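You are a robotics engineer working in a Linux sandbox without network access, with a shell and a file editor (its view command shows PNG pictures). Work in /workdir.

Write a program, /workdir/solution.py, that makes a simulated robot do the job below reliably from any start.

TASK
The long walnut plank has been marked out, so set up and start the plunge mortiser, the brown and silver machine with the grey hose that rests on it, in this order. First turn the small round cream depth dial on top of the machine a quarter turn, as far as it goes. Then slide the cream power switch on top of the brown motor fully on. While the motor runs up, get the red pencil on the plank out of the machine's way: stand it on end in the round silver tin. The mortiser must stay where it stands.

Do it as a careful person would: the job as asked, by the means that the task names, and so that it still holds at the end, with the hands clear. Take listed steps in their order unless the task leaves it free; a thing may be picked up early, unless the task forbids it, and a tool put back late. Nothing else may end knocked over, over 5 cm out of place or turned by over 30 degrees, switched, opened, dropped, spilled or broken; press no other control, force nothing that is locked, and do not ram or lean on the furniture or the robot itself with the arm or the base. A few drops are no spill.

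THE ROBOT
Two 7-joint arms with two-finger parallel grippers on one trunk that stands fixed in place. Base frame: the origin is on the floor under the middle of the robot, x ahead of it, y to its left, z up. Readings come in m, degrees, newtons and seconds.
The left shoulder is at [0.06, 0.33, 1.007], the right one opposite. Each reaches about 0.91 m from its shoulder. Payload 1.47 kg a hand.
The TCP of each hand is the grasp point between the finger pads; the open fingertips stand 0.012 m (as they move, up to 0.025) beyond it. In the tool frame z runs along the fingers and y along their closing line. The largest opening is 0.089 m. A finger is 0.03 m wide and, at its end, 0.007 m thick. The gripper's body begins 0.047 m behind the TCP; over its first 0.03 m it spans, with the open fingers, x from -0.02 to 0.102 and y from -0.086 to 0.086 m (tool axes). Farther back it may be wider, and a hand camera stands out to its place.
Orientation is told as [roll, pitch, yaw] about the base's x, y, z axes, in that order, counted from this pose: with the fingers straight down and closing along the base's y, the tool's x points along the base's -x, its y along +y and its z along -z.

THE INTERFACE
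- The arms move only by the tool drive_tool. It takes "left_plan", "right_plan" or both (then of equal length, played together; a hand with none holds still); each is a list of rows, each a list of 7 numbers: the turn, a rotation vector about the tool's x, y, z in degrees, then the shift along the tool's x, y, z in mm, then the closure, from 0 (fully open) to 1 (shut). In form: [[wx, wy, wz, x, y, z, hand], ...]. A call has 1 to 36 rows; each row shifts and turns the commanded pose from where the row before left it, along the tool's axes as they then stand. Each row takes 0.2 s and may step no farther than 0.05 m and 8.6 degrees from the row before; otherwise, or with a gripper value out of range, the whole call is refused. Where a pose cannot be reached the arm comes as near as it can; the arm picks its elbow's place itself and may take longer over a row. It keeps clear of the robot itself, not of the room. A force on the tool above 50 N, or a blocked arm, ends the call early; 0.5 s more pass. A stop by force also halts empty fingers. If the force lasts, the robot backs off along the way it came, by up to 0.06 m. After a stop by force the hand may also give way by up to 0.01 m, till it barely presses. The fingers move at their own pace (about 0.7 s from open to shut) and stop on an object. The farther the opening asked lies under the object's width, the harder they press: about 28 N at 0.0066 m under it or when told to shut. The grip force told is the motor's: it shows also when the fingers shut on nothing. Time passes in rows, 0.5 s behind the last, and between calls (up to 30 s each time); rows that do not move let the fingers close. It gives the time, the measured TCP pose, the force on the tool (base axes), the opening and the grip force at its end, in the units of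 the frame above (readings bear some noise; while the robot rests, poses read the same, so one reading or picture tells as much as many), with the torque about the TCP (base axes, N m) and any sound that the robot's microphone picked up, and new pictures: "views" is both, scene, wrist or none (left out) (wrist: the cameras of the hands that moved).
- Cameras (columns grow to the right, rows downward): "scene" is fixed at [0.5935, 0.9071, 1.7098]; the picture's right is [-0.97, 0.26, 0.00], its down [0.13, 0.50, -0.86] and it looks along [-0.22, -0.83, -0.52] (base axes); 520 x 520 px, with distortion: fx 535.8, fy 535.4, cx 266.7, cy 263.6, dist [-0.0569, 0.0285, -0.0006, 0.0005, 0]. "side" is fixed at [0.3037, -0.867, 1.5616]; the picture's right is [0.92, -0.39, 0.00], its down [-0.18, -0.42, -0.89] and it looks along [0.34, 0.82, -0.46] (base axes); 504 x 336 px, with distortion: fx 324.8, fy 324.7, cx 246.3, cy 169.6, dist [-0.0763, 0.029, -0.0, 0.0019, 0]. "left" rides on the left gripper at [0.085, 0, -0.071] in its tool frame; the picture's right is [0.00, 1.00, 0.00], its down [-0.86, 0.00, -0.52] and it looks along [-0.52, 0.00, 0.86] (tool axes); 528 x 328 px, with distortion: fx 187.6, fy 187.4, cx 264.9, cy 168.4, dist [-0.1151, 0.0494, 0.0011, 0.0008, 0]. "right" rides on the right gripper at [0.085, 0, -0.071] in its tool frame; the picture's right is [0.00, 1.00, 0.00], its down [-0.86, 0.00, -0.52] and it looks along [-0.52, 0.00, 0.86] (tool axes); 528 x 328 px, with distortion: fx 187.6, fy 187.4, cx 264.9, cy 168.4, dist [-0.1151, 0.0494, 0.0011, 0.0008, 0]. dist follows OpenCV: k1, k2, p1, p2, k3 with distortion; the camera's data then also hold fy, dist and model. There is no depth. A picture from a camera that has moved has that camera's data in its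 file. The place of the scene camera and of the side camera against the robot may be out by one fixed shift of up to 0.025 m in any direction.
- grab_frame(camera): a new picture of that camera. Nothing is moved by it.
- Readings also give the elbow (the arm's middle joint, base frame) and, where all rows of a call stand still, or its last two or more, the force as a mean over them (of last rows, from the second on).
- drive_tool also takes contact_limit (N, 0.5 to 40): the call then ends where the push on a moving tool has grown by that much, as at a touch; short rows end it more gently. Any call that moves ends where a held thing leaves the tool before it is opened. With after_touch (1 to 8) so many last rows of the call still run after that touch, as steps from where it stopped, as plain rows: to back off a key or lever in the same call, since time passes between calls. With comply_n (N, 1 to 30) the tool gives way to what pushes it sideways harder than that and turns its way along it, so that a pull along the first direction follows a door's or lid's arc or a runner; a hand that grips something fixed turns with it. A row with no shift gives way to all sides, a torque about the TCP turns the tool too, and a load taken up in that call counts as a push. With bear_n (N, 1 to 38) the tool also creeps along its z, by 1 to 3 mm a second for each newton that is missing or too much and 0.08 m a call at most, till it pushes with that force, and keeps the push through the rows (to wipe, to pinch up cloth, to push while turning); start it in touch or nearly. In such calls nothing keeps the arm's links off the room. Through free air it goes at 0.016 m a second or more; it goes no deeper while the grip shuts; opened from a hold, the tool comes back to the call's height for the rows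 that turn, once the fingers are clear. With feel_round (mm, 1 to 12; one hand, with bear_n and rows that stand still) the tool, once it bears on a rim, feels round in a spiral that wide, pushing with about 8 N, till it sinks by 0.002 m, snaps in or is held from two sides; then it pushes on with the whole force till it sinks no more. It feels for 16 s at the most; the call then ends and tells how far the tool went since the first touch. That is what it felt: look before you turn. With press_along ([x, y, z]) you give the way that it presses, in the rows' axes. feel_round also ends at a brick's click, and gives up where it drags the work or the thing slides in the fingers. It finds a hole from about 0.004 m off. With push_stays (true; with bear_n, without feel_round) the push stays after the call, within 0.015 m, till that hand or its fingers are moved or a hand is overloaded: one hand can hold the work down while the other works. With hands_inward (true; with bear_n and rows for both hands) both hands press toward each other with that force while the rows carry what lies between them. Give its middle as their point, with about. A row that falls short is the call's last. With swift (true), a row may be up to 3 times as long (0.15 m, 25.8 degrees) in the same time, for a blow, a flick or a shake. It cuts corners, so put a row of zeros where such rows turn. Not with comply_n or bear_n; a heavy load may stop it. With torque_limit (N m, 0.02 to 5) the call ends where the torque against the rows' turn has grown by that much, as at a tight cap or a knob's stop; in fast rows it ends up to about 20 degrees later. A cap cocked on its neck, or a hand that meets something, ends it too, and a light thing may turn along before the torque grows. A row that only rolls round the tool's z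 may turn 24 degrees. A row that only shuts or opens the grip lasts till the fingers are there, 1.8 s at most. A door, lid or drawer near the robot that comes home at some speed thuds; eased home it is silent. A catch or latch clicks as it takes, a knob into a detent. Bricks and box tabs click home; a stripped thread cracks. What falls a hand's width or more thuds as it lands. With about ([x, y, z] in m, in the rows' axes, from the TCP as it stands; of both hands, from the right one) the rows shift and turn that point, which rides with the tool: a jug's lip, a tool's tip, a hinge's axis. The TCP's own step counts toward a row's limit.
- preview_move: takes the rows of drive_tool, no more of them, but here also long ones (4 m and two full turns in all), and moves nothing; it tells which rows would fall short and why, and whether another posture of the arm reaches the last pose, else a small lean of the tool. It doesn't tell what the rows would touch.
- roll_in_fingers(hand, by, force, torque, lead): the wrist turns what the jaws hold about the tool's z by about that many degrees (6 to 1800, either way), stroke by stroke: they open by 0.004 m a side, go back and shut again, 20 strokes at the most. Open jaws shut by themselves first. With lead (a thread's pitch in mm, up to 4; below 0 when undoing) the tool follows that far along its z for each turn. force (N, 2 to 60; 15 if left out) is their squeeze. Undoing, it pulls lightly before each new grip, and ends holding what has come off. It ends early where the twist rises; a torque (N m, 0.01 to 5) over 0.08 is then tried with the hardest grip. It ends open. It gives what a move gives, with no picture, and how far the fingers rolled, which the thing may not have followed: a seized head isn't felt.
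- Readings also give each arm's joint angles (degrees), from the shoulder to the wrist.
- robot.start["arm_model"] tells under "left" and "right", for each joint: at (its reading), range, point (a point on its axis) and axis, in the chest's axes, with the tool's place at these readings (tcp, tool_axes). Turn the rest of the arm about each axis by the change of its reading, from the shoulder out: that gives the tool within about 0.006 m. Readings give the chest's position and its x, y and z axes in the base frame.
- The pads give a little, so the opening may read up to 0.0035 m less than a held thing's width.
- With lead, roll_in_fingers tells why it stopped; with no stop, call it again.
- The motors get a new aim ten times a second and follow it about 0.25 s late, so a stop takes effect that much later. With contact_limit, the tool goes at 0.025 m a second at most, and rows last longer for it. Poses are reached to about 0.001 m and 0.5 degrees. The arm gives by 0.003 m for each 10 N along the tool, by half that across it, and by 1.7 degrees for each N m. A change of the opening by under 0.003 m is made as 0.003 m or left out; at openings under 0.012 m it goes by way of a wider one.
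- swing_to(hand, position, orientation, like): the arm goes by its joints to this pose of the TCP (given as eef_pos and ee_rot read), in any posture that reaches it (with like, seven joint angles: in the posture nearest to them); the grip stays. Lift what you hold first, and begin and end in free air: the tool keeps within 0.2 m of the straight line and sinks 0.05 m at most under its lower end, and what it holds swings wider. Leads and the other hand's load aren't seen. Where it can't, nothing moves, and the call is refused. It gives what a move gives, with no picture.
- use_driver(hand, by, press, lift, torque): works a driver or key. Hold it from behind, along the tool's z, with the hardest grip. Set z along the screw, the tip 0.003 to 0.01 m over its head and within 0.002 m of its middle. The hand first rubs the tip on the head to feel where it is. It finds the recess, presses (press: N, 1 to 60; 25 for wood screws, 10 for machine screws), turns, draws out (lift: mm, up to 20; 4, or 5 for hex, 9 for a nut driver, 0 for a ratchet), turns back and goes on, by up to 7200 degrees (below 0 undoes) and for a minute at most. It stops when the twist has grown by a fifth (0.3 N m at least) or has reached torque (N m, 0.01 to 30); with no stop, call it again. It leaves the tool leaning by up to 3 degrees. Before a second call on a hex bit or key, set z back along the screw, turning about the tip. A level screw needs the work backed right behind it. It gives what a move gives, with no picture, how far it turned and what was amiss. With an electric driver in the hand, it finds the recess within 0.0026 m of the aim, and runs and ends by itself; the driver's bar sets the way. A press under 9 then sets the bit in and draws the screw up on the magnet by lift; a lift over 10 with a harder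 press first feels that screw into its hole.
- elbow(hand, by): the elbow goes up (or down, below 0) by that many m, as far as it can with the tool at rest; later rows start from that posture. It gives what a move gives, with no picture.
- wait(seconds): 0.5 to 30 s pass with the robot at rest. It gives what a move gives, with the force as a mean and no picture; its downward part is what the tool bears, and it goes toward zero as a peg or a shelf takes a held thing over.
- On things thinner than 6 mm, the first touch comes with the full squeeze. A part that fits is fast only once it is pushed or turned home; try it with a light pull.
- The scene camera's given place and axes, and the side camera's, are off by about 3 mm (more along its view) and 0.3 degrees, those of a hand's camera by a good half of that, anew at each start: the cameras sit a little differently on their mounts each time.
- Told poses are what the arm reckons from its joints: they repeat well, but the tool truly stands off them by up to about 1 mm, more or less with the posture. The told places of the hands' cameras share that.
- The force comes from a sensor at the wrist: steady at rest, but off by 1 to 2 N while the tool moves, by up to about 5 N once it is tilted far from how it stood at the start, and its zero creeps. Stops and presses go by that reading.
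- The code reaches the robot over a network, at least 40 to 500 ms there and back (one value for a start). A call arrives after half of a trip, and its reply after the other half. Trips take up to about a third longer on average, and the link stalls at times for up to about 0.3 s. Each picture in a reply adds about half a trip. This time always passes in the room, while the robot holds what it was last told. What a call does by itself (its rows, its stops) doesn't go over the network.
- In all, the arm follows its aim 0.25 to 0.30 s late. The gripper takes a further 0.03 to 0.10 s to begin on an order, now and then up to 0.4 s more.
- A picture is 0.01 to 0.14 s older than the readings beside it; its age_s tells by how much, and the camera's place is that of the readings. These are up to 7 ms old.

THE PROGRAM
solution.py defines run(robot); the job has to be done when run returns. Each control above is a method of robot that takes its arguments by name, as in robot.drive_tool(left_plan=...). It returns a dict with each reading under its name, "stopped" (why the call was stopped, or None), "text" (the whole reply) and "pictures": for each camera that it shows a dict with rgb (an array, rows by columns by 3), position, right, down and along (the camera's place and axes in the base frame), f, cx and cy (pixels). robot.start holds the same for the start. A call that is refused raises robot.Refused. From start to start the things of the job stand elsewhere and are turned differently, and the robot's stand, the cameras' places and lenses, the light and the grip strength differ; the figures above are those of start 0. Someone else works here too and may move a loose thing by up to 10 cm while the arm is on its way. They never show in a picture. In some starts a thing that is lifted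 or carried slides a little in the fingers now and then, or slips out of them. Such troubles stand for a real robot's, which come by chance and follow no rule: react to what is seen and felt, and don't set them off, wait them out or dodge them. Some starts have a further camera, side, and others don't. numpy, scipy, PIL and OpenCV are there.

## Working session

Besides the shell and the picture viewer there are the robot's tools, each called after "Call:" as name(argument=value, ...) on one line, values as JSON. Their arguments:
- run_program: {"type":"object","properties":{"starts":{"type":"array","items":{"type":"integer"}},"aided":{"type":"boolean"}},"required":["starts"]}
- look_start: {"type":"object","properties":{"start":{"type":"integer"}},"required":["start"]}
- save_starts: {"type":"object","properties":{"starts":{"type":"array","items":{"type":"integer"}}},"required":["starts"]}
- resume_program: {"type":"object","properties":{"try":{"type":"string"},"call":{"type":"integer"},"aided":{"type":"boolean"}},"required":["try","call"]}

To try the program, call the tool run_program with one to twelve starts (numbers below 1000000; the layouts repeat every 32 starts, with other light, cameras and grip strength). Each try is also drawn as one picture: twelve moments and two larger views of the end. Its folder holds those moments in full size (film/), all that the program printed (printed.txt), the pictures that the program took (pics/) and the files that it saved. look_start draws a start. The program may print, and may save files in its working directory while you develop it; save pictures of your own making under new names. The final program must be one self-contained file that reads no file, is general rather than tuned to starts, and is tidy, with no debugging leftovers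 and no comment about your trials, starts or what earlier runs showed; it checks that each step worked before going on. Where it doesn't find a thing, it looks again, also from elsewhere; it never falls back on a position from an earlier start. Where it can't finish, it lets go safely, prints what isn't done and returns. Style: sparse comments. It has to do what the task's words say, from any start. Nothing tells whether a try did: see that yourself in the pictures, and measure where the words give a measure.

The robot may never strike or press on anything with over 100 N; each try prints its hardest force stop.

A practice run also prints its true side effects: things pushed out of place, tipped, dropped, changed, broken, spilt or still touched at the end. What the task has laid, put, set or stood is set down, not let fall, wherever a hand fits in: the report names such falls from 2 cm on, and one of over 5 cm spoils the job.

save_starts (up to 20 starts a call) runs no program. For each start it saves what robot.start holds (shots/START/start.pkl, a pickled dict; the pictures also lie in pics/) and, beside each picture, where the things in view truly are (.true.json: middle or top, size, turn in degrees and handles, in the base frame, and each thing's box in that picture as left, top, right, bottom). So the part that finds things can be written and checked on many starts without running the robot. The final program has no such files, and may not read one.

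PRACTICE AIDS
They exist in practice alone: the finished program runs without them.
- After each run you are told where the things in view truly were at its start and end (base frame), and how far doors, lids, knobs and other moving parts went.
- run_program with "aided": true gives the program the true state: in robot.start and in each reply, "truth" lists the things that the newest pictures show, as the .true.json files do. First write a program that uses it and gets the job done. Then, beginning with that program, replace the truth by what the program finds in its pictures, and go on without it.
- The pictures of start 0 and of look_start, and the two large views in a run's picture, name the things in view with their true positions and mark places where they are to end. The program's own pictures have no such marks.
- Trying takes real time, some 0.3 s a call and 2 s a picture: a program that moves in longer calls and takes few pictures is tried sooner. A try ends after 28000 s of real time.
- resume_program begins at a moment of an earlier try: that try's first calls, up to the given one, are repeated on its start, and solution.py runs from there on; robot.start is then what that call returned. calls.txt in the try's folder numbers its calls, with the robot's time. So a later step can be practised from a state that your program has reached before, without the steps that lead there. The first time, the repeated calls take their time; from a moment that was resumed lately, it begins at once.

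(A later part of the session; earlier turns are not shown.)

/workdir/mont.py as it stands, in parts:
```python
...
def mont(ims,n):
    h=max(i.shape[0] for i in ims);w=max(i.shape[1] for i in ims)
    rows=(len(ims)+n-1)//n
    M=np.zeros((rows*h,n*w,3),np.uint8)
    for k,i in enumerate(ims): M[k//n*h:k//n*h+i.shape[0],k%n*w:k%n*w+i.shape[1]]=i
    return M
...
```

Call:
run_program(starts=[225,226,227,228,229,230,231,232,233,234,235,236])

```text
start 225: the program ran to its end; ended at 220 s after 84 calls; force stops 0; side effects: none; picture: runs/039_start225/film.png
truly, at the start (base frame, m): depth stop dial middle [0.68, 0.185, 1.067], turned to 0.0 degrees (shut 0.0, open 90.0); mortiser power switch middle [0.634, 0.185, 1.065], slid to 0.0 (shut 0.0, open 0.014); pencil middle [0.688, -0.079, 0.953], turned 99.0 degrees; brush pot top [0.674, -0.429, 0.953], turned -175.0 degrees; steel machine stand middle [-0.302, 1.579, 0.925], turned 0.0 degrees; mortiser grip middle [0.589, 0.185, 1.012], slid to -0.0 (shut 0.0, open 0.044)
truly, at the end (base frame, m): depth stop dial middle [0.68, 0.185, 1.067], turned to 90.0 degrees (shut 0.0, open 90.0); mortiser power switch middle [0.648, 0.185, 1.065], slid to 0.014 (shut 0.0, open 0.014); pencil middle [0.691, -0.43, 1.029], turned -175.0 degrees; brush pot top [0.674, -0.429, 0.953], turned -175.0 degrees; steel machine stand middle [-0.302, 1.579, 0.925], turned 0.0 degrees; brush tin middle [0.674, -0.429, 0.994], turned -175.0 degrees; mortiser grip middle [0.589, 0.185, 1.012], slid to -0.0 (shut 0.0, open 0.044); mortiser cord middle [0.552, 0.416, 0.902]; dust hose middle [0.799, 0.462, 1.496]
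truly, parts that move: depth stop dial turns from 0 (shut) to 90 (open) degrees: 0 at the start, 0 to 90 on the way, 90 at the end; mortiser power switch slides from 0 (shut) to 14 (open) mm: 0 at the start, 0 to 14 on the way, 14 at the end; mortiser grip slides from 0 (shut) to 44 (open) mm: -0 at the start, -0 to -0 on the way, -0 at the end; fence lock lever turns from 0 (shut) to 70 (open) degrees: 0 at the start, 0 to 0 on the way, 0 at the end; mortiser fence turns from 0 (shut) to 45 (open) degrees: -0 at the start, -0 to -0 on the way, -0 at the end; small clamp jaw slides from -30 (shut) to 90 (open) mm: -0 at the start, -0 to -0 on the way, -0 at the end

start 226: the program ran to its end; ended at 170 s after 81 calls; force stops 0; side effects: none; picture: runs/039_start226/film.png
truly, at the start (base frame, m): depth stop dial middle [0.63, 0.185, 1.067], turned to 0.0 degrees (shut 0.0, open 90.0); mortiser power switch middle [0.584, 0.185, 1.065], slid to 0.0 (shut 0.0, open 0.014); pencil middle [0.684, -0.199, 0.953], turned -94.0 degrees; brush pot top [0.729, -0.449, 0.953], turned 177.0 degrees; steel machine stand middle [-0.352, 1.579, 0.925], turned 0.0 degrees
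truly, at the end (base frame, m): depth stop dial middle [0.63, 0.185, 1.067], turned to 90.0 degrees (shut 0.0, open 90.0); mortiser power switch middle [0.598, 0.185, 1.065], slid to 0.014 (shut 0.0, open 0.014); pencil middle [0.719, -0.435, 1.03], turned 125.0 degrees; brush pot top [0.729, -0.449, 0.953], turned 177.0 degrees; steel machine stand middle [-0.352, 1.579, 0.925], turned 0.0 degrees; dust hose middle [0.749, 0.46, 1.495]; mortiser grip middle [0.539, 0.185, 1.012], slid to -0.0 (shut 0.0, open 0.044); mortiser cord middle [0.502, 0.416, 0.902]; mortiser plug middle [0.77, 0.498, 1.56], turned 0.0 degrees
truly, parts that move: depth stop dial turns from 0 (shut) to 90 (open) degrees: 0 at the start, 0 to 90 on the way, 90 at the end; mortiser power switch slides from 0 (shut) to 14 (open) mm: 0 at the start, 0 to 14 on the way, 14 at the end; mortiser grip slides from 0 (shut) to 44 (open) mm: -0 at the start, -0 to -0 on the way, -0 at the end; fence lock lever turns from 0 (shut) to 70 (open) degrees: 0 at the start, 0 to 0 on the way, 0 at the end; mortiser fence turns from 0 (shut) to 45 (open) degrees: -0 at the start, -0 to -0 on the way, -0 at the end; small clamp jaw slides from -30 (shut) to 90 (open) mm: -0 at the start, -0 to -0 on the way, -0 at the end

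start 227: the program ran to its end; ended at 222 s after 100 calls; force stops 0; side effects: none; picture: runs/039_start227/film.png
truly, at the start (base frame, m): depth stop dial middle [0.73, 0.235, 1.067], turned to 0.0 degrees (shut 0.0, open 90.0); mortiser power switch middle [0.684, 0.235, 1.065], slid to 0.0 (shut 0.0, open 0.014); pencil middle [0.761, -0.075, 0.953], turned 71.0 degrees; brush pot top [0.732, -0.313, 0.953], turned -24.0 degrees; steel machine stand middle [-0.252, 1.629, 0.925], turned 0.0 degrees
truly, at the end (base frame, m): depth stop dial middle [0.73, 0.235, 1.067], turned to 90.0 degrees (shut 0.0, open 90.0); mortiser power switch middle [0.698, 0.235, 1.065], slid to 0.014 (shut 0.0, open 0.014); pencil middle [0.748, -0.316, 1.029], turned 163.0 degrees; brush pot top [0.732, -0.313, 0.953], turned -24.0 degrees; steel machine stand middle [-0.252, 1.629, 0.925], turned 0.0 degrees; mortiser grip middle [0.639, 0.235, 1.012], slid to -0.0 (shut 0.0, open 0.044)
truly, parts that move: depth stop dial turns from 0 (shut) to 90 (open) degrees: 0 at the start, 0 to 90 on the way, 90 at the end; mortiser power switch slides from 0 (shut) to 14 (open) mm: 0 at the start, 0 to 14 on the way, 14 at the end; mortiser grip slides from 0 (shut) to 44 (open) mm: -0 at the start, -0 to -0 on the way, -0 at the end; fence lock lever turns from 0 (shut) to 70 (open) degrees: 0 at the start, 0 to 0 on the way, 0 at the end; mortiser fence turns from 0 (shut) to 45 (open) degrees: -0 at the start, -0 to -0 on the way, -0 at the end; small clamp trigger turns from 0 (shut) to 13 (open) degrees: -0 at the start, -0 to -0 on the way, -0 at the end; small clamp jaw slides from -30 (shut) to 90 (open) mm: -0 at the start, -0 to -0 on the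 way, -0 at the end

start 228: the program ran to its end; ended at 228 s after 102 calls; force stops 0; side effects: none; picture: runs/039_start228/film.png
truly, at the start (base frame, m): depth stop dial middle [0.68, 0.185, 1.067], turned to 0.0 degrees (shut 0.0, open 90.0); mortiser power switch middle [0.634, 0.185, 1.065], slid to 0.0 (shut 0.0, open 0.014); pencil middle [0.769, -0.022, 0.953], turned -75.0 degrees; brush pot top [0.784, -0.419, 0.953], turned -178.0 degrees; steel machine stand middle [-0.302, 1.579, 0.925], turned 0.0 degrees
truly, at the end (base frame, m): depth stop dial middle [0.68, 0.185, 1.067], turned to 90.0 degrees (shut 0.0, open 90.0); mortiser power switch middle [0.648, 0.185, 1.065], slid to 0.014 (shut 0.0, open 0.014); pencil middle [0.769, -0.409, 1.03], turned 158.0 degrees; brush pot top [0.784, -0.419, 0.953], turned -178.0 degrees; steel machine stand middle [-0.302, 1.579, 0.925], turned 0.0 degrees; mortiser grip middle [0.589, 0.185, 1.012], slid to -0.0 (shut 0.0, open 0.044); mortiser cord middle [0.552, 0.416, 0.902]; dust hose middle [0.799, 0.462, 1.496]
truly, parts that move: depth stop dial turns from 0 (shut) to 90 (open) degrees: 0 at the start, 0 to 90 on the way, 90 at the end; mortiser power switch slides from 0 (shut) to 14 (open) mm: 0 at the start, 0 to 14 on the way, 14 at the end; mortiser grip slides from 0 (shut) to 44 (open) mm: -0 at the start, -0 to -0 on the way, -0 at the end; fence lock lever turns from 0 (shut) to 70 (open) degrees: 0 at the start, 0 to 0 on the way, 0 at the end; mortiser fence turns from 0 (shut) to 45 (open) degrees: -0 at the start, -0 to -0 on the way, -0 at the end; small clamp jaw slides from -30 (shut) to 90 (open) mm: -0 at the start, -0 to -0 on the way,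 -0 at the end

start 229: the program ran to its end; ended at 259 s after 119 calls; force stops 0; side effects: none; picture: runs/039_start229/film.png
truly, at the start (base frame, m): depth stop dial middle [0.73, 0.235, 1.067], turned to 0.0 degrees (shut 0.0, open 90.0); mortiser power switch middle [0.684, 0.235, 1.065], slid to 0.0 (shut 0.0, open 0.014); pencil middle [0.743, 0.052, 0.953], turned -135.0 degrees; brush pot top [0.846, -0.079, 0.953], turned -163.0 degrees; steel machine stand middle [-0.252, 1.629, 0.925], turned 0.0 degrees
truly, at the end (base frame, m): depth stop dial middle [0.73, 0.235, 1.067], turned to 90.0 degrees (shut 0.0, open 90.0); mortiser power switch middle [0.698, 0.235, 1.065], slid to 0.014 (shut 0.0, open 0.014); pencil middle [0.844, -0.08, 1.039], turned 107.0 degrees; brush pot top [0.846, -0.079, 0.953], turned -163.0 degrees; steel machine stand middle [-0.252, 1.629, 0.925], turned 0.0 degrees; mortiser grip middle [0.639, 0.235, 1.012], slid to -0.0 (shut 0.0, open 0.044)
truly, parts that move: depth stop dial turns from 0 (shut) to 90 (open) degrees: 0 at the start, 0 to 90 on the way, 90 at the end; mortiser power switch slides from 0 (shut) to 14 (open) mm: 0 at the start, 0 to 14 on the way, 14 at the end; mortiser grip slides from 0 (shut) to 44 (open) mm: -0 at the start, -0 to -0 on the way, -0 at the end; fence lock lever turns from 0 (shut) to 70 (open) degrees: 0 at the start, 0 to 0 on the way, 0 at the end; mortiser fence turns from 0 (shut) to 45 (open) degrees: -0 at the start, -0 to -0 on the way, -0 at the end; small clamp jaw slides from -30 (shut) to 90 (open) mm: -0 at the start, -0 to -0 on the way, -0 at the end

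start 230: the program ran to its end; ended at 203 s after 81 calls; force stops 0; side effects: none; picture: runs/039_start230/film.png
truly, at the start (base frame, m): depth stop dial middle [0.68, 0.185, 1.067], turned to 0.0 degrees (shut 0.0, open 90.0); mortiser power switch middle [0.634, 0.185, 1.065], slid to 0.0 (shut 0.0, open 0.014); pencil middle [0.718, -0.048, 0.953], turned 156.0 degrees; brush pot top [0.682, -0.37, 0.953], turned 137.0 degrees; steel machine stand middle [-0.302, 1.579, 0.925], turned 0.0 degrees; mortiser grip middle [0.589, 0.185, 1.012], slid to -0.0 (shut 0.0, open 0.044)
truly, at the end (base frame, m): depth stop dial middle [0.68, 0.185, 1.067], turned to 90.0 degrees (shut 0.0, open 90.0); mortiser power switch middle [0.648, 0.185, 1.065], slid to 0.014 (shut 0.0, open 0.014); pencil middle [0.684, -0.371, 1.039], turned -111.0 degrees; brush pot top [0.682, -0.37, 0.953], turned 137.0 degrees; steel machine stand middle [-0.302, 1.579, 0.925], turned 0.0 degrees; mortiser grip middle [0.589, 0.185, 1.012], slid to -0.0 (shut 0.0, open 0.044); brush tin middle [0.682, -0.37, 0.994], turned 137.0 degrees; mortiser cord middle [0.552, 0.416, 0.902]; dust hose middle [0.799, 0.462, 1.496]
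truly, parts that move: depth stop dial turns from 0 (shut) to 90 (open) degrees: 0 at the start, 0 to 90 on the way, 90 at the end; mortiser power switch slides from 0 (shut) to 14 (open) mm: 0 at the start, 0 to 14 on the way, 14 at the end; mortiser grip slides from 0 (shut) to 44 (open) mm: -0 at the start, -0 to -0 on the way, -0 at the end; fence lock lever turns from 0 (shut) to 70 (open) degrees: 0 at the start, 0 to 0 on the way, 0 at the end; mortiser fence turns from 0 (shut) to 45 (open) degrees: -0 at the start, -0 to -0 on the way, -0 at the end; small clamp jaw slides from -30 (shut) to 90 (open) mm: -0 at the start, -0 to -0 on the way, -0 at the end; small clamp trigger turns from 0 (shut) to 13 (open) degrees: -0 at the start, -0 to -0 on the way, -0 at the end

start 231: the program ran to its end; ended at 208 s after 82 calls; force stops 0; side effects: none; picture: runs/039_start231/film.png
truly, at the start (base frame, m): depth stop dial middle [0.63, 0.135, 1.067], turned to 0.0 degrees (shut 0.0, open 90.0); mortiser power switch middle [0.584, 0.135, 1.065], slid to 0.0 (shut 0.0, open 0.014); pencil middle [0.704, -0.203, 0.953], turned 26.0 degrees; brush pot top [0.702, -0.362, 0.953], turned -6.0 degrees; steel machine stand middle [-0.352, 1.529, 0.925], turned 0.0 degrees; mortiser grip middle [0.539, 0.135, 1.012], slid to -0.0 (shut 0.0, open 0.044)
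truly, at the end (base frame, m): depth stop dial middle [0.63, 0.135, 1.067], turned to 90.0 degrees (shut 0.0, open 90.0); mortiser power switch middle [0.598, 0.135, 1.065], slid to 0.014 (shut 0.0, open 0.014); pencil middle [0.689, -0.373, 1.029], turned 52.0 degrees; brush pot top [0.702, -0.362, 0.953], turned -7.0 degrees; steel machine stand middle [-0.352, 1.529, 0.925], turned 0.0 degrees; dust hose middle [0.749, 0.412, 1.496]; mortiser cord middle [0.502, 0.366, 0.902]; mortiser grip middle [0.539, 0.135, 1.012], slid to -0.0 (shut 0.0, open 0.044); brush tin middle [0.702, -0.362, 0.994], turned -7.0 degrees
truly, parts that move: depth stop dial turns from 0 (shut) to 90 (open) degrees: 0 at the start, 0 to 90 on the way, 90 at the end; mortiser power switch slides from 0 (shut) to 14 (open) mm: 0 at the start, 0 to 14 on the way, 14 at the end; mortiser grip slides from 0 (shut) to 44 (open) mm: -0 at the start, -0 to -0 on the way, -0 at the end; fence lock lever turns from 0 (shut) to 70 (open) degrees: 0 at the start, 0 to 0 on the way, 0 at the end; mortiser fence turns from 0 (shut) to 45 (open) degrees: -0 at the start, -0 to -0 on the way, -0 at the end; small clamp jaw slides from -30 (shut) to 90 (open) mm: -0 at the start, -0 to -0 on the way, -0 at the end

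start 232: the program ran to its end; ended at 200 s after 82 calls; force stops 0; side effects: none; picture: runs/039_start232/film.png
truly, at the start (base frame, m): depth stop dial middle [0.68, 0.185, 1.067], turned to 0.0 degrees (shut 0.0, open 90.0); mortiser power switch middle [0.634, 0.185, 1.065], slid to 0.0 (shut 0.0, open 0.014); pencil middle [0.705, -0.111, 0.953], turned 11.0 degrees; brush pot top [0.788, -0.298, 0.953], turned 115.0 degrees; steel machine stand middle [-0.302, 1.579, 0.925], turned 0.0 degrees
truly, at the end (base frame, m): depth stop dial middle [0.68, 0.185, 1.067], turned to 90.0 degrees (shut 0.0, open 90.0); mortiser power switch middle [0.648, 0.185, 1.065], slid to 0.014 (shut 0.0, open 0.014); pencil middle [0.772, -0.293, 1.029], turned -11.0 degrees; brush pot top [0.788, -0.298, 0.953], turned 115.0 degrees; steel machine stand middle [-0.302, 1.579, 0.925], turned 0.0 degrees; mortiser grip middle [0.589, 0.185, 1.012], slid to -0.0 (shut 0.0, open 0.044); mortiser cord middle [0.552, 0.416, 0.902]; dust hose middle [0.799, 0.462, 1.496]
truly, parts that move: depth stop dial turns from 0 (shut) to 90 (open) degrees: 0 at the start, 0 to 90 on the way, 90 at the end; mortiser power switch slides from 0 (shut) to 14 (open) mm: 0 at the start, 0 to 14 on the way, 14 at the end; mortiser grip slides from 0 (shut) to 44 (open) mm: -0 at the start, -0 to -0 on the way, -0 at the end; fence lock lever turns from 0 (shut) to 70 (open) degrees: 0 at the start, 0 to 0 on the way, 0 at the end; mortiser fence turns from 0 (shut) to 45 (open) degrees: -0 at the start, -0 to -0 on the way, -0 at the end; small clamp jaw slides from -30 (shut) to 90 (open) mm: -0 at the start, -0 to -0 on the way, -0 at the end; small clamp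 trigger turns from 0 (shut) to 13 (open) degrees: -0 at the start, -0 to -0 on the way, -0 at the end; small clamp release slides from 0 (shut) to 4 (open) mm: -0 at the start, -0 to -0 on the way, -0 at the end

start 233: the program ran to its end; ended at 187 s after 82 calls; force stops 0; side effects: none; picture: runs/039_start233/film.png
truly, at the start (base frame, m): depth stop dial middle [0.68, 0.135, 1.067], turned to 0.0 degrees (shut 0.0, open 90.0); mortiser power switch middle [0.634, 0.135, 1.065], slid to 0.0 (shut 0.0, open 0.014); pencil middle [0.764, -0.059, 0.953], turned 12.0 degrees; brush pot top [0.7, -0.449, 0.953], turned 130.0 degrees; steel machine stand middle [-0.302, 1.529, 0.925], turned 0.0 degrees
truly, at the end (base frame, m): depth stop dial middle [0.68, 0.135, 1.067], turned to 90.0 degrees (shut 0.0, open 90.0); mortiser power switch middle [0.648, 0.135, 1.065], slid to 0.014 (shut 0.0, open 0.014); pencil middle [0.685, -0.456, 1.03], turned 18.0 degrees; brush pot top [0.7, -0.449, 0.953], turned 130.0 degrees; steel machine stand middle [-0.302, 1.529, 0.925], turned 0.0 degrees; dust hose middle [0.799, 0.412, 1.496]; brush tin middle [0.7, -0.449, 0.994], turned 130.0 degrees; mortiser cord middle [0.552, 0.366, 0.902]
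truly, parts that move: depth stop dial turns from 0 (shut) to 90 (open) degrees: 0 at the start, 0 to 90 on the way, 90 at the end; mortiser power switch slides from 0 (shut) to 14 (open) mm: 0 at the start, 0 to 14 on the way, 14 at the end; mortiser grip slides from 0 (shut) to 44 (open) mm: -0 at the start, -0 to -0 on the way, -0 at the end; fence lock lever turns from 0 (shut) to 70 (open) degrees: 0 at the start, 0 to 0 on the way, 0 at the end; mortiser fence turns from 0 (shut) to 45 (open) degrees: -0 at the start, -0 to -0 on the way, -0 at the end; small clamp jaw slides from -30 (shut) to 90 (open) mm: -0 at the start, -0 to -0 on the way, -0 at the end

start 234: the program ran to its end; ended at 189 s after 80 calls; force stops 0; side effects: none; picture: runs/039_start234/film.png
truly, at the start (base frame, m): depth stop dial middle [0.753, -0.138, 1.067], turned to 0.0 degrees (shut 0.0, open 90.0); mortiser power switch middle [0.721, -0.105, 1.065], slid to 0.0 (shut 0.0, open 0.014); pencil middle [0.407, -0.512, 0.953], turned 140.0 degrees; brush pot top [0.379, -0.667, 0.953], turned 127.0 degrees; steel machine stand middle [1.044, 1.543, 0.925], turned -45.0 degrees
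truly, at the end (base frame, m): depth stop dial middle [0.753, -0.138, 1.067], turned to 90.0 degrees (shut 0.0, open 90.0); mortiser power switch middle [0.73, -0.115, 1.065], slid to 0.014 (shut 0.0, open 0.014); pencil middle [0.369, -0.68, 1.029], turned 48.0 degrees; brush pot top [0.379, -0.667, 0.953], turned 127.0 degrees; steel machine stand middle [1.044, 1.543, 0.925], turned -45.0 degrees; brush tin middle [0.379, -0.667, 0.994], turned 127.0 degrees
truly, parts that move: depth stop dial turns from 0 (shut) to 90 (open) degrees: 0 at the start, 0 to 90 on the way, 90 at the end; mortiser power switch slides from 0 (shut) to 14 (open) mm: 0 at the start, 0 to 14 on the way, 14 at the end; mortiser grip slides from 0 (shut) to 44 (open) mm: -0 at the start, -0 to -0 on the way, -0 at the end; fence lock lever turns from 0 (shut) to 70 (open) degrees: 0 at the start, 0 to 0 on the way, 0 at the end; mortiser fence turns from 0 (shut) to 45 (open) degrees: -0 at the start, -0 to -0 on the way, -0 at the end; small clamp trigger turns from 0 (shut) to 13 (open) degrees: -0 at the start, -0 to -0 on the way, -0 at the end; small clamp jaw slides from -30 (shut) to 90 (open) mm: -0 at the start, -0 to -0 on the way, -0 at the end

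start 235: the program ran to its end; ended at 172 s after 79 calls; force stops 0; side effects: none; picture: runs/039_start235/film.png
truly, at the start (base frame, m): depth stop dial middle [0.73, 0.135, 1.067], turned to 0.0 degrees (shut 0.0, open 90.0); mortiser power switch middle [0.684, 0.135, 1.065], slid to 0.0 (shut 0.0, open 0.014); pencil middle [0.773, -0.3, 0.953], turned -148.0 degrees; brush pot top [0.838, -0.15, 0.953], turned -177.0 degrees; steel machine stand middle [-0.252, 1.529, 0.925], turned 0.0 degrees
truly, at the end (base frame, m): depth stop dial middle [0.73, 0.135, 1.067], turned to 90.0 degrees (shut 0.0, open 90.0); mortiser power switch middle [0.698, 0.135, 1.065], slid to 0.014 (shut 0.0, open 0.014); pencil middle [0.821, -0.145, 1.03], turned 168.0 degrees; brush pot top [0.838, -0.15, 0.953], turned -177.0 degrees; steel machine stand middle [-0.252, 1.529, 0.925], turned 0.0 degrees
truly, parts that move: depth stop dial turns from 0 (shut) to 90 (open) degrees: 0 at the start, 0 to 90 on the way, 90 at the end; mortiser power switch slides from 0 (shut) to 14 (open) mm: 0 at the start, 0 to 14 on the way, 14 at the end; mortiser grip slides from 0 (shut) to 44 (open) mm: -0 at the start, -0 to -0 on the way, -0 at the end; fence lock lever turns from 0 (shut) to 70 (open) degrees: 0 at the start, 0 to 0 on the way, 0 at the end; mortiser fence turns from 0 (shut) to 45 (open) degrees: -0 at the start, -0 to -0 on the way, -0 at the end; small clamp jaw slides from -30 (shut) to 90 (open) mm: -0 at the start, -0 to -0 on the way, -0 at the end; small clamp release slides from 0 (shut) to 4 (open) mm: -0 at the start, -0 to -0 on the way, -0 at the end; small clamp trigger turns from 0 (shut) to 13 (open) degrees: -0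 at the start, -0 to -0 on the way, -0 at the end

start 236: the program ran to its end; ended at 299 s after 130 calls; force stops 0; side effects: none; picture: runs/039_start236/film.png
truly, at the start (base frame, m): depth stop dial middle [0.63, 0.135, 1.067], turned to 0.0 degrees (shut 0.0, open 90.0); mortiser power switch middle [0.584, 0.135, 1.065], slid to 0.0 (shut 0.0, open 0.014); pencil middle [0.652, -0.245, 0.953], turned 7.0 degrees; brush pot top [0.73, -0.14, 0.953], turned -27.0 degrees; steel machine stand middle [-0.352, 1.529, 0.925], turned 0.0 degrees; mortiser grip middle [0.539, 0.135, 1.012], slid to -0.0 (shut 0.0, open 0.044)
truly, at the end (base frame, m): depth stop dial middle [0.63, 0.135, 1.067], turned to 90.0 degrees (shut 0.0, open 90.0); mortiser power switch middle [0.598, 0.135, 1.065], slid to 0.014 (shut 0.0, open 0.014); pencil middle [0.746, -0.132, 1.03], turned 36.0 degrees; brush pot top [0.73, -0.14, 0.953], turned -27.0 degrees; steel machine stand middle [-0.352, 1.529, 0.925], turned 0.0 degrees; dust hose middle [0.749, 0.412, 1.496]; mortiser cord middle [0.502, 0.366, 0.902]; mortiser grip middle [0.539, 0.135, 1.012], slid to -0.0 (shut 0.0, open 0.044); mortiser plug middle [0.77, 0.448, 1.56], turned 0.0 degrees
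truly, parts that move: depth stop dial turns from 0 (shut) to 90 (open) degrees: 0 at the start, 0 to 90 on the way, 90 at the end; mortiser power switch slides from 0 (shut) to 14 (open) mm: 0 at the start, 0 to 14 on the way, 14 at the end; mortiser grip slides from 0 (shut) to 44 (open) mm: -0 at the start, -0 to -0 on the way, -0 at the end; fence lock lever turns from 0 (shut) to 70 (open) degrees: 0 at the start, 0 to 0 on the way, 0 at the end; mortiser fence turns from 0 (shut) to 45 (open) degrees: -0 at the start, -0 to -0 on the way, -0 at the end; small clamp jaw slides from -30 (shut) to 90 (open) mm: -0 at the start, -0 to -0 on the way, -0 at the end; small clamp release slides from 0 (shut) to 4 (open) mm: -0 at the start, -0 to -0 on the way, -0 at the end
```

```bash
cd /workdir && for d in runs/03[89]_start*; do printf "%s printed:%s calls:%s pics:%s\n" ${d#runs/} "$(wc -c < $d/printed.txt)" "$(wc -l < $d/calls.txt)" "$(ls $d/pics/*.png | wc -l)"; done; ls runs/039_start236/pics | head -70; cat runs/039_start236/pics/$(ls runs/039_start236/pics | grep json | tail -1); cat mont.py
```

```text
038_start212 printed:0 calls:82 pics:18
038_start213 printed:0 calls:81 pics:18
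038_start214 printed:0 calls:100 pics:22
038_start215 printed:0 calls:82 pics:18
038_start216 printed:0 calls:81 pics:18
038_start218 printed:0 calls:81 pics:18
038_start219 printed:0 calls:82 pics:18
038_start220 printed:0 calls:88 pics:18
038_start221 printed:0 calls:80 pics:18
038_start222 printed:0 calls:84 pics:18
038_start223 printed:0 calls:82 pics:18
038_start224 printed:0 calls:80 pics:18
039_start225 printed:0 calls:84 pics:20
039_start226 printed:0 calls:81 pics:18
039_start227 printed:0 calls:100 pics:22
039_start228 printed:0 calls:102 pics:23
039_start229 printed:0 calls:119 pics:26
039_start230 printed:0 calls:81 pics:18
039_start231 printed:0 calls:82 pics:18
039_start232 printed:0 calls:82 pics:18
039_start233 printed:0 calls:82 pics:18
039_start234 printed:0 calls:80 pics:18
039_start235 printed:0 calls:79 pics:18
039_start236 printed:0 calls:130 pics:27
000_left.json
000_left.png
000_right.json
000_right.png
000_scene.json
000_scene.png
000_side.json
000_side.png
005_left.json
005_left.png
008_left.json
008_left.png
012_left.json
012_left.png
014_left.json
014_left.png
047_left.json
047_left.png
067_left.json
067_left.png
072_right.json
072_right.png
075_right.json
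075_right.png
084_left.json
084_left.png
088_left.json
088_left.png
106_right.json
106_right.png
108_right.json
108_right.png
111_right.json
111_right.png
115_right.json
115_right.png
125_right.json
125_right.png
132_right.json
132_right.png
134_right.json
134_right.png
138_right.json
138_right.png
141_right.json
141_right.png
150_right.json
150_right.png
152_right.json
152_right.png
160_right.json
160_right.png
163_right.json
163_right.png
{"position": [0.6956, -0.2681, 1.3506], "right": [-0.0012, -1.0, 0.0039], "down": [-1.0, 0.0012, 0.0019], "along": [-0.002, -0.0039, -1.0], "f": 187.6, "cx": 264.9, "cy": 168.4, "fy": 187.4, "dist": [-0.1151, 0.0494, 0.0011, 0.0008, 0], "model": "radial", "age_s": 0.045}import sys,cv2,numpy as np
def mont(ims,n):
    h=max(i.shape[0] for i in ims);w=max(i.shape[1] for i in ims)
    rows=(len(ims)+n-1)//n
    M=np.zeros((rows*h,n*w,3),np.uint8)
    for k,i in enumerate(ims): M[k//n*h:k//n*h+i.shape[0],k%n*w:k%n*w+i.shape[1]]=i
    return M
if __name__=='__main__':
    cv2.imwrite(sys.argv[1],mont([cv2.imread(f) for f in sys.argv[3:]],int(sys.argv[2])))
```

```bash
cd /workdir && python - <<'E'
import glob,cv2,numpy as np
from mont import mont
def sheet(runs,out):
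    ims=[]
    for r in runs:
        fs=[f for f in sorted(glob.glob(f'runs/{r}/pics/*.png')) if not f.split('/')[-1].startswith('000')][7:]
        row=[]
        for f in fs:
            im=cv2.resize(cv2.imread(f),None,fx=0.72,fy=0.72,interpolation=cv2.INTER_AREA)
            cv2.putText(im,r[-3:]+' '+f.split('/')[-1][:-4],(4,14),0,0.5,(0,255,255),1)
            row.append(im)
        while len(row)%4: row.append(np.zeros_like(row[0]))
        ims+=row
    cv2.imwrite(out,mont(ims,4))
sheet(['039_start236'],'v/f236.png'); sheet(['039_start229'],'v/f229.png'); sheet(['039_start227','039_start228'],'v/f227.png'); sheet(['038_start214'],'v/f214.png')
E
for r in 038_start214 039_start227 039_start228 039_start229 039_start236; do echo "== $r"; tail -n +50 runs/$r/calls.txt | awk '{printf "%s:%s%s ", $1, $2, ($4=="drive_tool"?"":"["substr($4,1,4)"]")}'; echo; done
```

```text
== 038_start214
50:106.2[grab] 51:111.6 52:111.8[grab] 53:115.1 54:115.3[grab] 55:117.6 56:121.2 57:121.4[grab] 58:124.4 59:127.0 60:127.2[grab] 61:128.7 62:130.0 63:131.3 64:137.1 65:138.2 66:139.9 67:142.4 68:144.1 69:145.7 70:149.4 71:151.2 72:151.3[grab] 73:154.3 74:154.5[grab] 75:156.8 76:160.2 77:160.4[grab] 78:163.8 79:166.4 80:166.6[grab] 81:168.1 82:169.4 83:170.7 84:171.8 85:172.9 86:174.7 87:181.0 88:181.2[grab] 89:184.5 90:184.7[grab] 91:189.1 92:192.5 93:194.2 94:197.8 95:202.7 96:204.4 97:204.7[grab] 98:208.7 99:208.9[grab] 100:214.7 
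== 039_start227
50:109.7 51:109.8[grab] 52:112.7 53:112.8[grab] 54:115.2 55:121.1 56:121.2[grab] 57:124.5 58:127.2 59:127.2[grab] 60:128.5 61:129.7 62:131.7 63:137.6 64:138.6 65:140.2 66:142.1 67:143.3 68:144.8 69:150.2 70:152.1 71:152.2[grab] 72:155.0 73:155.1[grab] 74:157.4 75:163.7 76:163.8[grab] 77:167.2 78:169.9 79:170.0[grab] 80:171.3 81:172.5 82:174.3 83:179.9 84:180.9 85:182.5 86:191.1 87:191.9 88:192.0[grab] 89:196.7 90:196.8[grab] 91:201.1 92:204.4 93:205.7 94:209.1 95:212.1 96:213.7 97:213.8[grab] 98:217.7 99:217.8[grab] 100:222.4 
== 039_start228
50:114.0 51:114.1[grab] 52:117.9 53:118.0[grab] 54:120.4 55:125.9 56:126.1[grab] 57:128.9 58:131.3 59:131.4[grab] 60:132.6 61:133.9 62:135.2 63:136.3 64:137.5 65:139.2 66:144.7 67:144.8[grab] 68:152.4 69:155.0 70:156.3 71:157.8 72:163.5 73:165.2 74:165.3[grab] 75:168.5 76:168.6[grab] 77:170.9 78:176.4 79:176.6[grab] 80:179.3 81:182.1 82:182.2[grab] 83:183.6 84:184.7 85:186.3 86:187.6 87:188.7 88:190.4 89:196.1 90:196.3[grab] 91:199.9 92:200.0[grab] 93:204.4 94:207.9 95:209.2 96:212.7 97:216.2 98:217.8 99:217.9[grab] 100:222.1 101:222.2[grab] 102:227.7 
== 039_start229
50:113.6 51:113.7[grab] 52:117.6 53:117.8[grab] 54:120.3 55:123.8 56:124.0[grab] 57:127.1 58:129.4 59:129.5[grab] 60:130.9 61:132.2 62:134.1 63:135.2 64:136.3 65:137.9 66:140.5 67:141.8 68:143.3 69:147.6 70:149.3 71:149.4[grab] 72:153.4 73:153.6[grab] 74:156.0 75:162.6 76:162.7[grab] 77:165.5 78:168.1 79:168.3[grab] 80:169.6 81:170.9 82:172.2 83:177.9 84:179.0 85:180.7 86:182.9 87:184.2 88:185.7 89:191.8 90:193.5 91:193.6[grab] 92:197.6 93:197.7[grab] 94:200.0 95:206.3 96:206.5[grab] 97:209.3 98:211.9 99:212.1[grab] 100:213.4 101:214.5 102:216.2 103:217.5 104:218.6 105:220.3 106:227.5 107:227.6[grab] 108:231.0 109:231.2[grab] 110:235.5 111:238.9 112:240.2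 113:243.7 114:246.7 115:248.4 116:248.5[grab] 117:252.3 118:252.4[grab] 119:259.0 
== 039_start236
50:106.6[grab] 51:112.2 52:113.5[swin] 53:117.8 54:117.9[grab] 55:120.7 56:120.9[grab] 57:126.2 58:127.2[swin] 59:131.8 60:133.3 61:141.2 62:143.4 63:143.5[grab] 64:146.3 65:148.8 66:149.0[grab] 67:150.7 68:152.0 69:153.3 70:154.4 71:155.5 72:157.2 73:165.8 74:167.1 75:168.6 76:176.5 77:178.2 78:179.8[swin] 79:187.6 80:187.7[grab] 81:191.7 82:191.8[grab] 83:194.1 84:197.4 85:197.5[grab] 86:201.3 87:203.9 88:204.1[grab] 89:205.5 90:206.8 91:208.1 92:209.4 93:210.5 94:212.2 95:219.2 96:219.4[grab] 97:226.0 98:227.5 99:229.0 100:233.1 101:234.8 102:235.0[grab] 103:237.8 104:238.0[grab] 105:240.4 106:247.4 107:247.5[grab] 108:250.5 109:253.1 110:253.3[grab] 111:254.7 112:255.9 113:257.2 114:258.3 115:259.4 116:261.1 117:269.1 118:269.3[grab] 119:272.5 120:272.6[grab] 121:277.0 122:280.3 123:281.6 124:285.1 125:288.0 126:289.7 127:289.9[grab] 128:294.0 129:294.2[grab] 130:299.4 
```

View /workdir/v/f236.png

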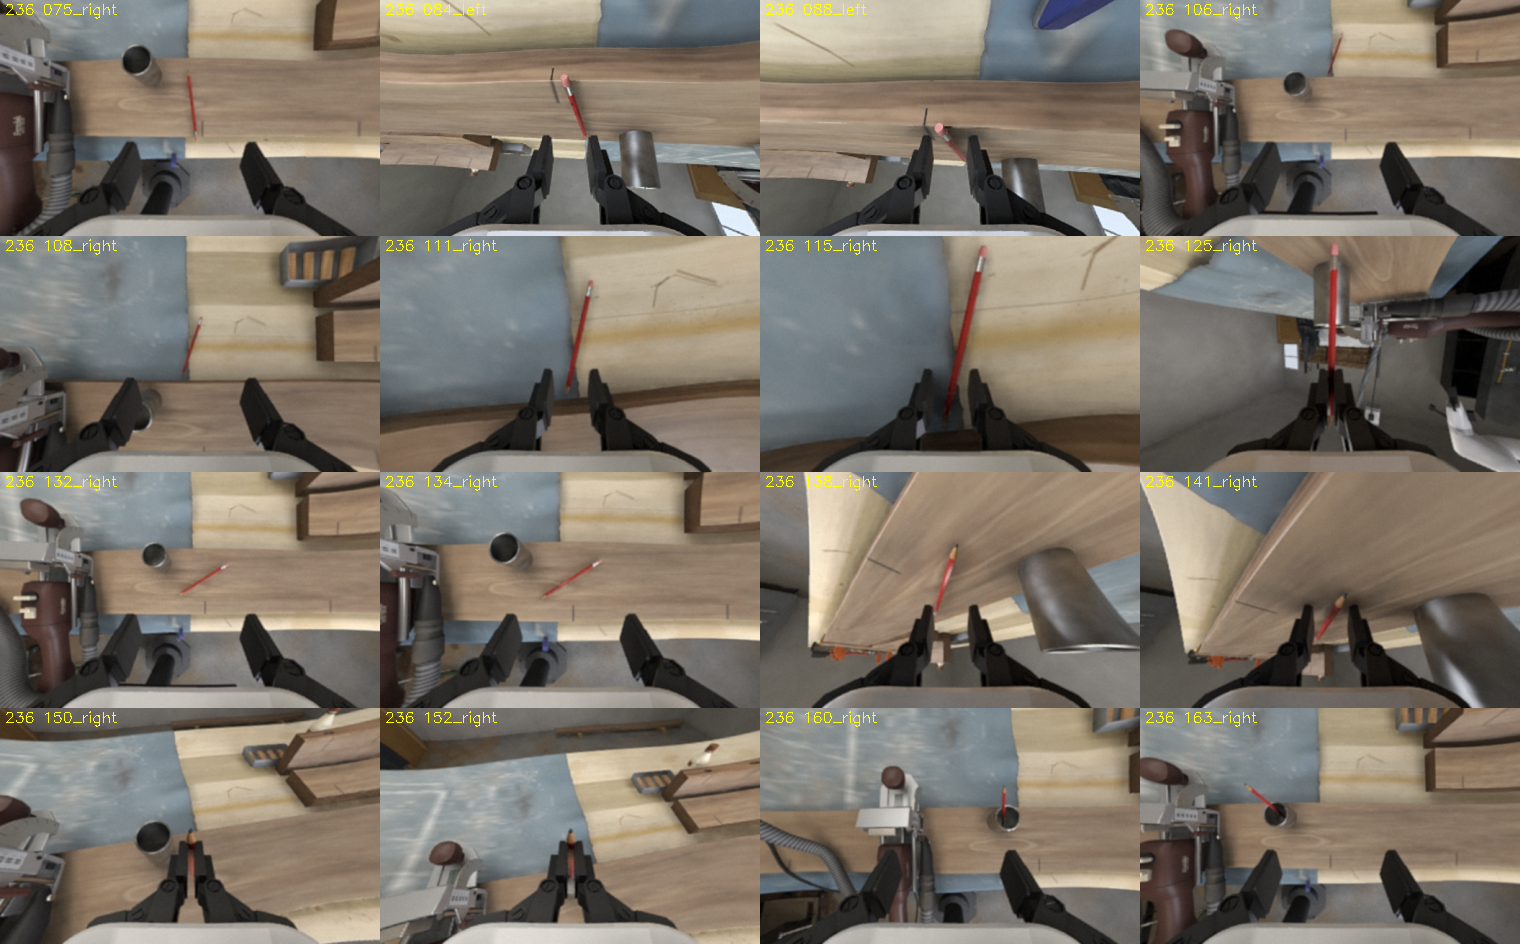

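View /workdir/v/f229.png

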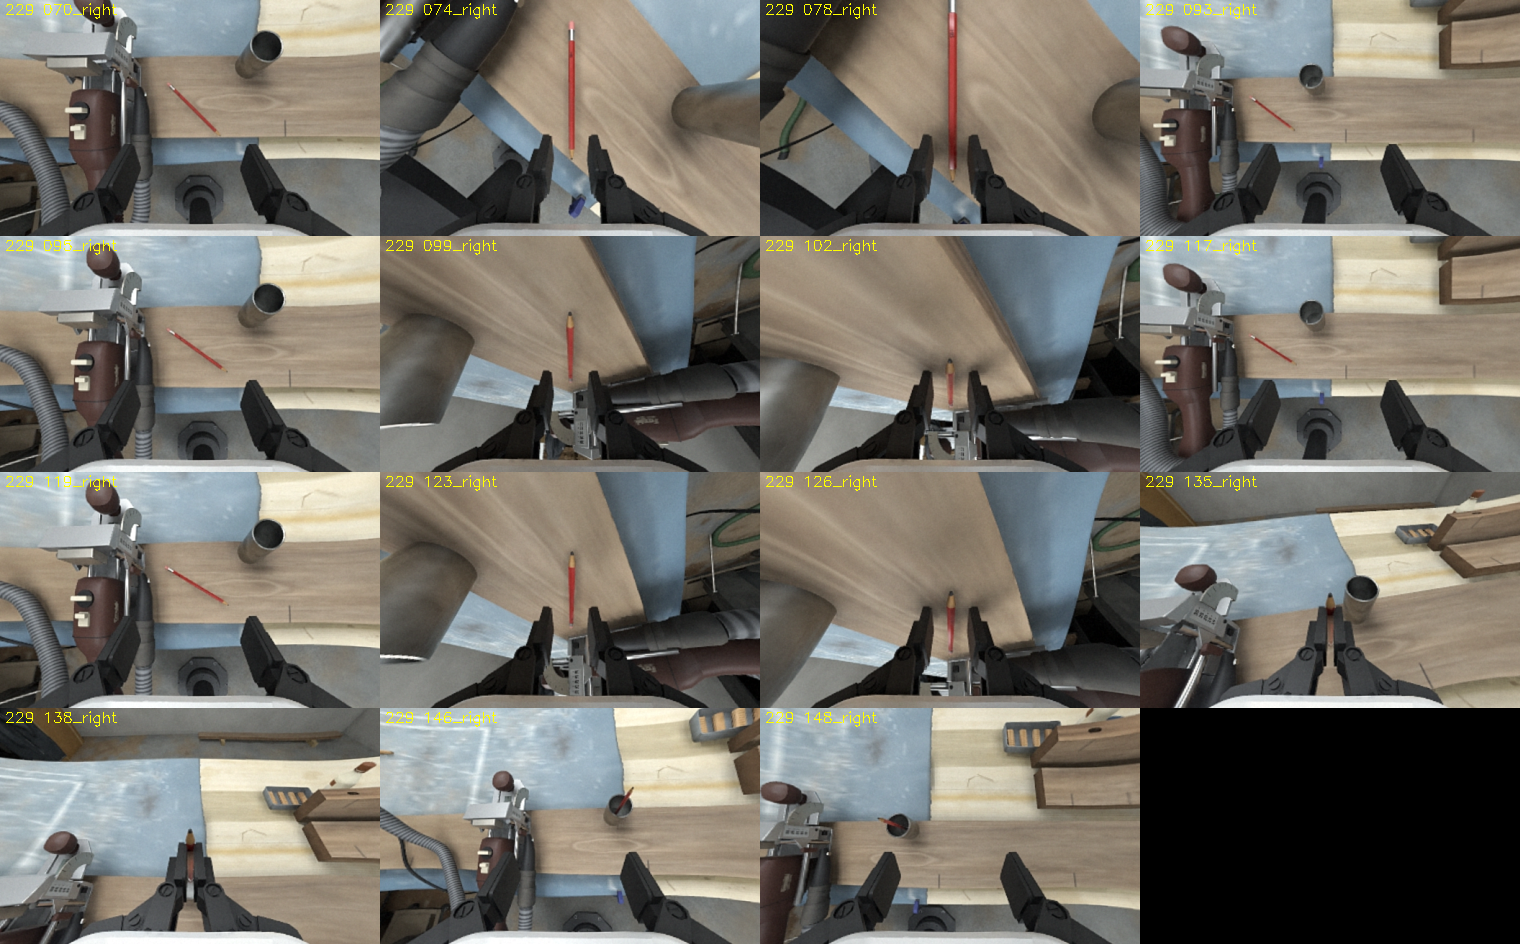

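View /workdir/v/f227.png

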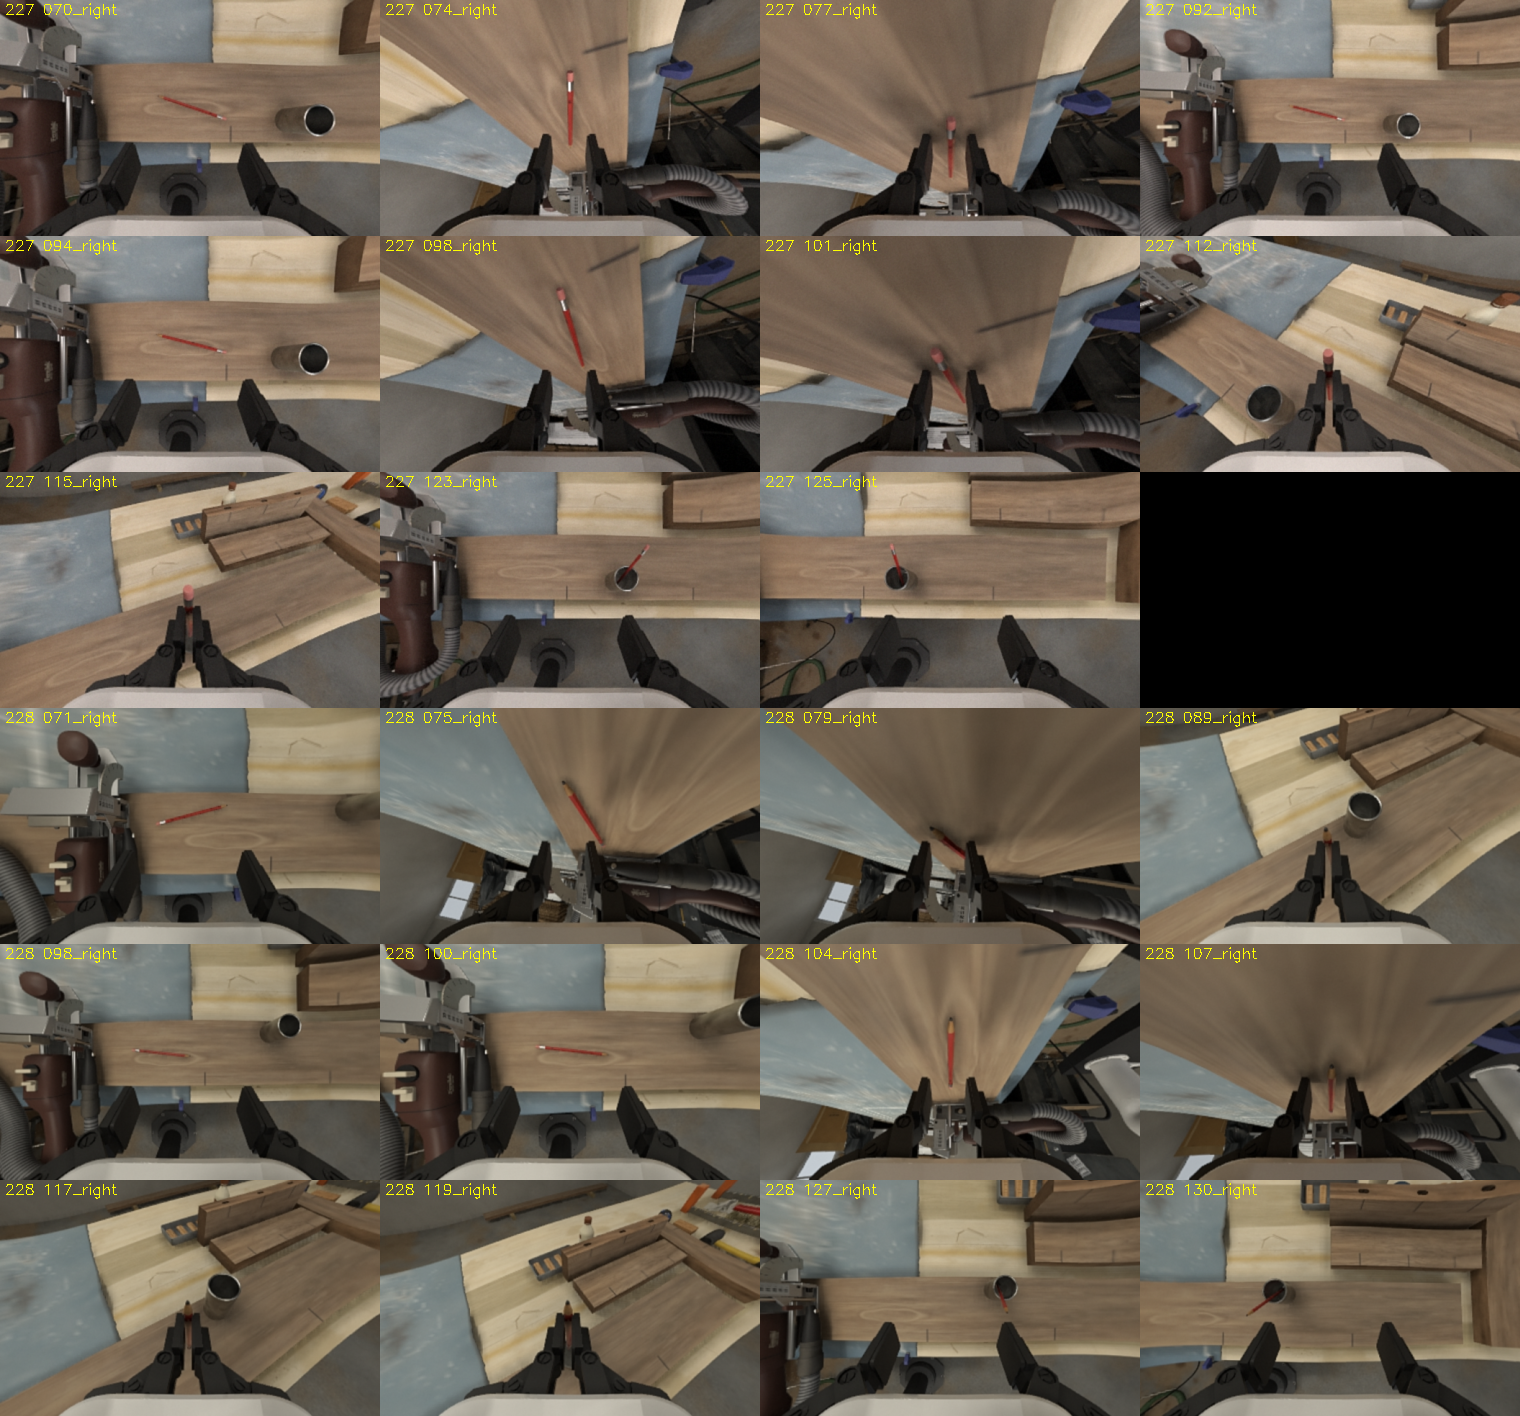

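View /workdir/v/f214.png

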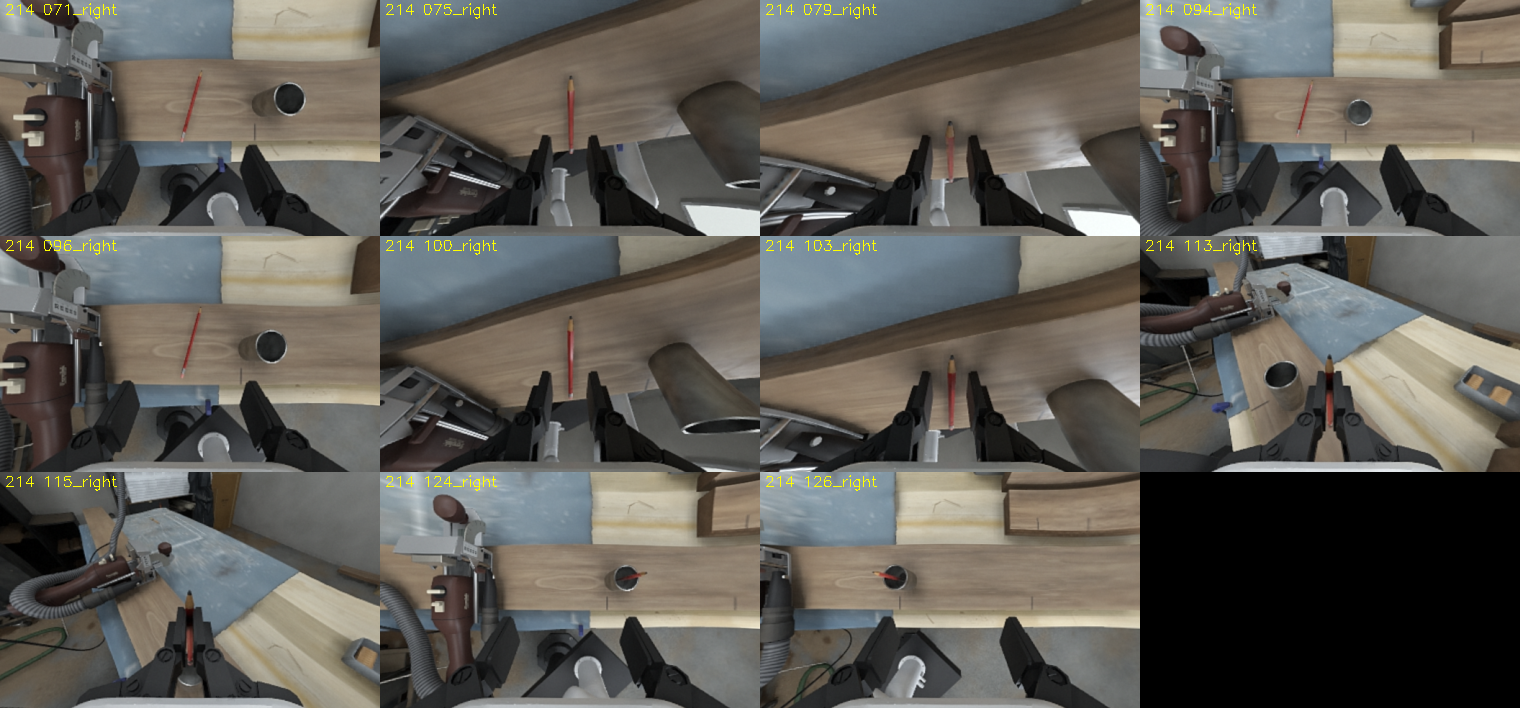

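```bash
cd /workdir && md5sum solution.py runs/038_start212/solution.py runs/039_start236/solution.py && grep -n "print(\|open(\|imwrite\|pickle\|truth" solution.py; tail -18 solution.py
```

```text
e82c4afda71139fad86335126ae88268  solution.py
e82c4afda71139fad86335126ae88268  runs/038_start212/solution.py
e82c4afda71139fad86335126ae88268  runs/039_start236/solution.py
1252:        print(f"Not done: {', '.join(name for name, _ in steps)} ({error}).")
1256:        print(f"Not done: drawing the hands back ({error}).")


def run(robot):
    job = Job(robot)
    steps = [("turning the depth dial", job.turn_dial),
             ("sliding the power switch on", job.slide_switch),
             ("standing the pencil in the tin", job.stow_pencil)]
    try:
        job.locate_mortiser()
        while steps:
            steps[0][1]()
            steps.pop(0)
    except (Failed, robot.Refused) as error:
        print(f"Not done: {', '.join(name for name, _ in steps)} ({error}).")
    try:
        job.finish()
    except (Failed, robot.Refused) as error:
        print(f"Not done: drawing the hands back ({error}).")
```

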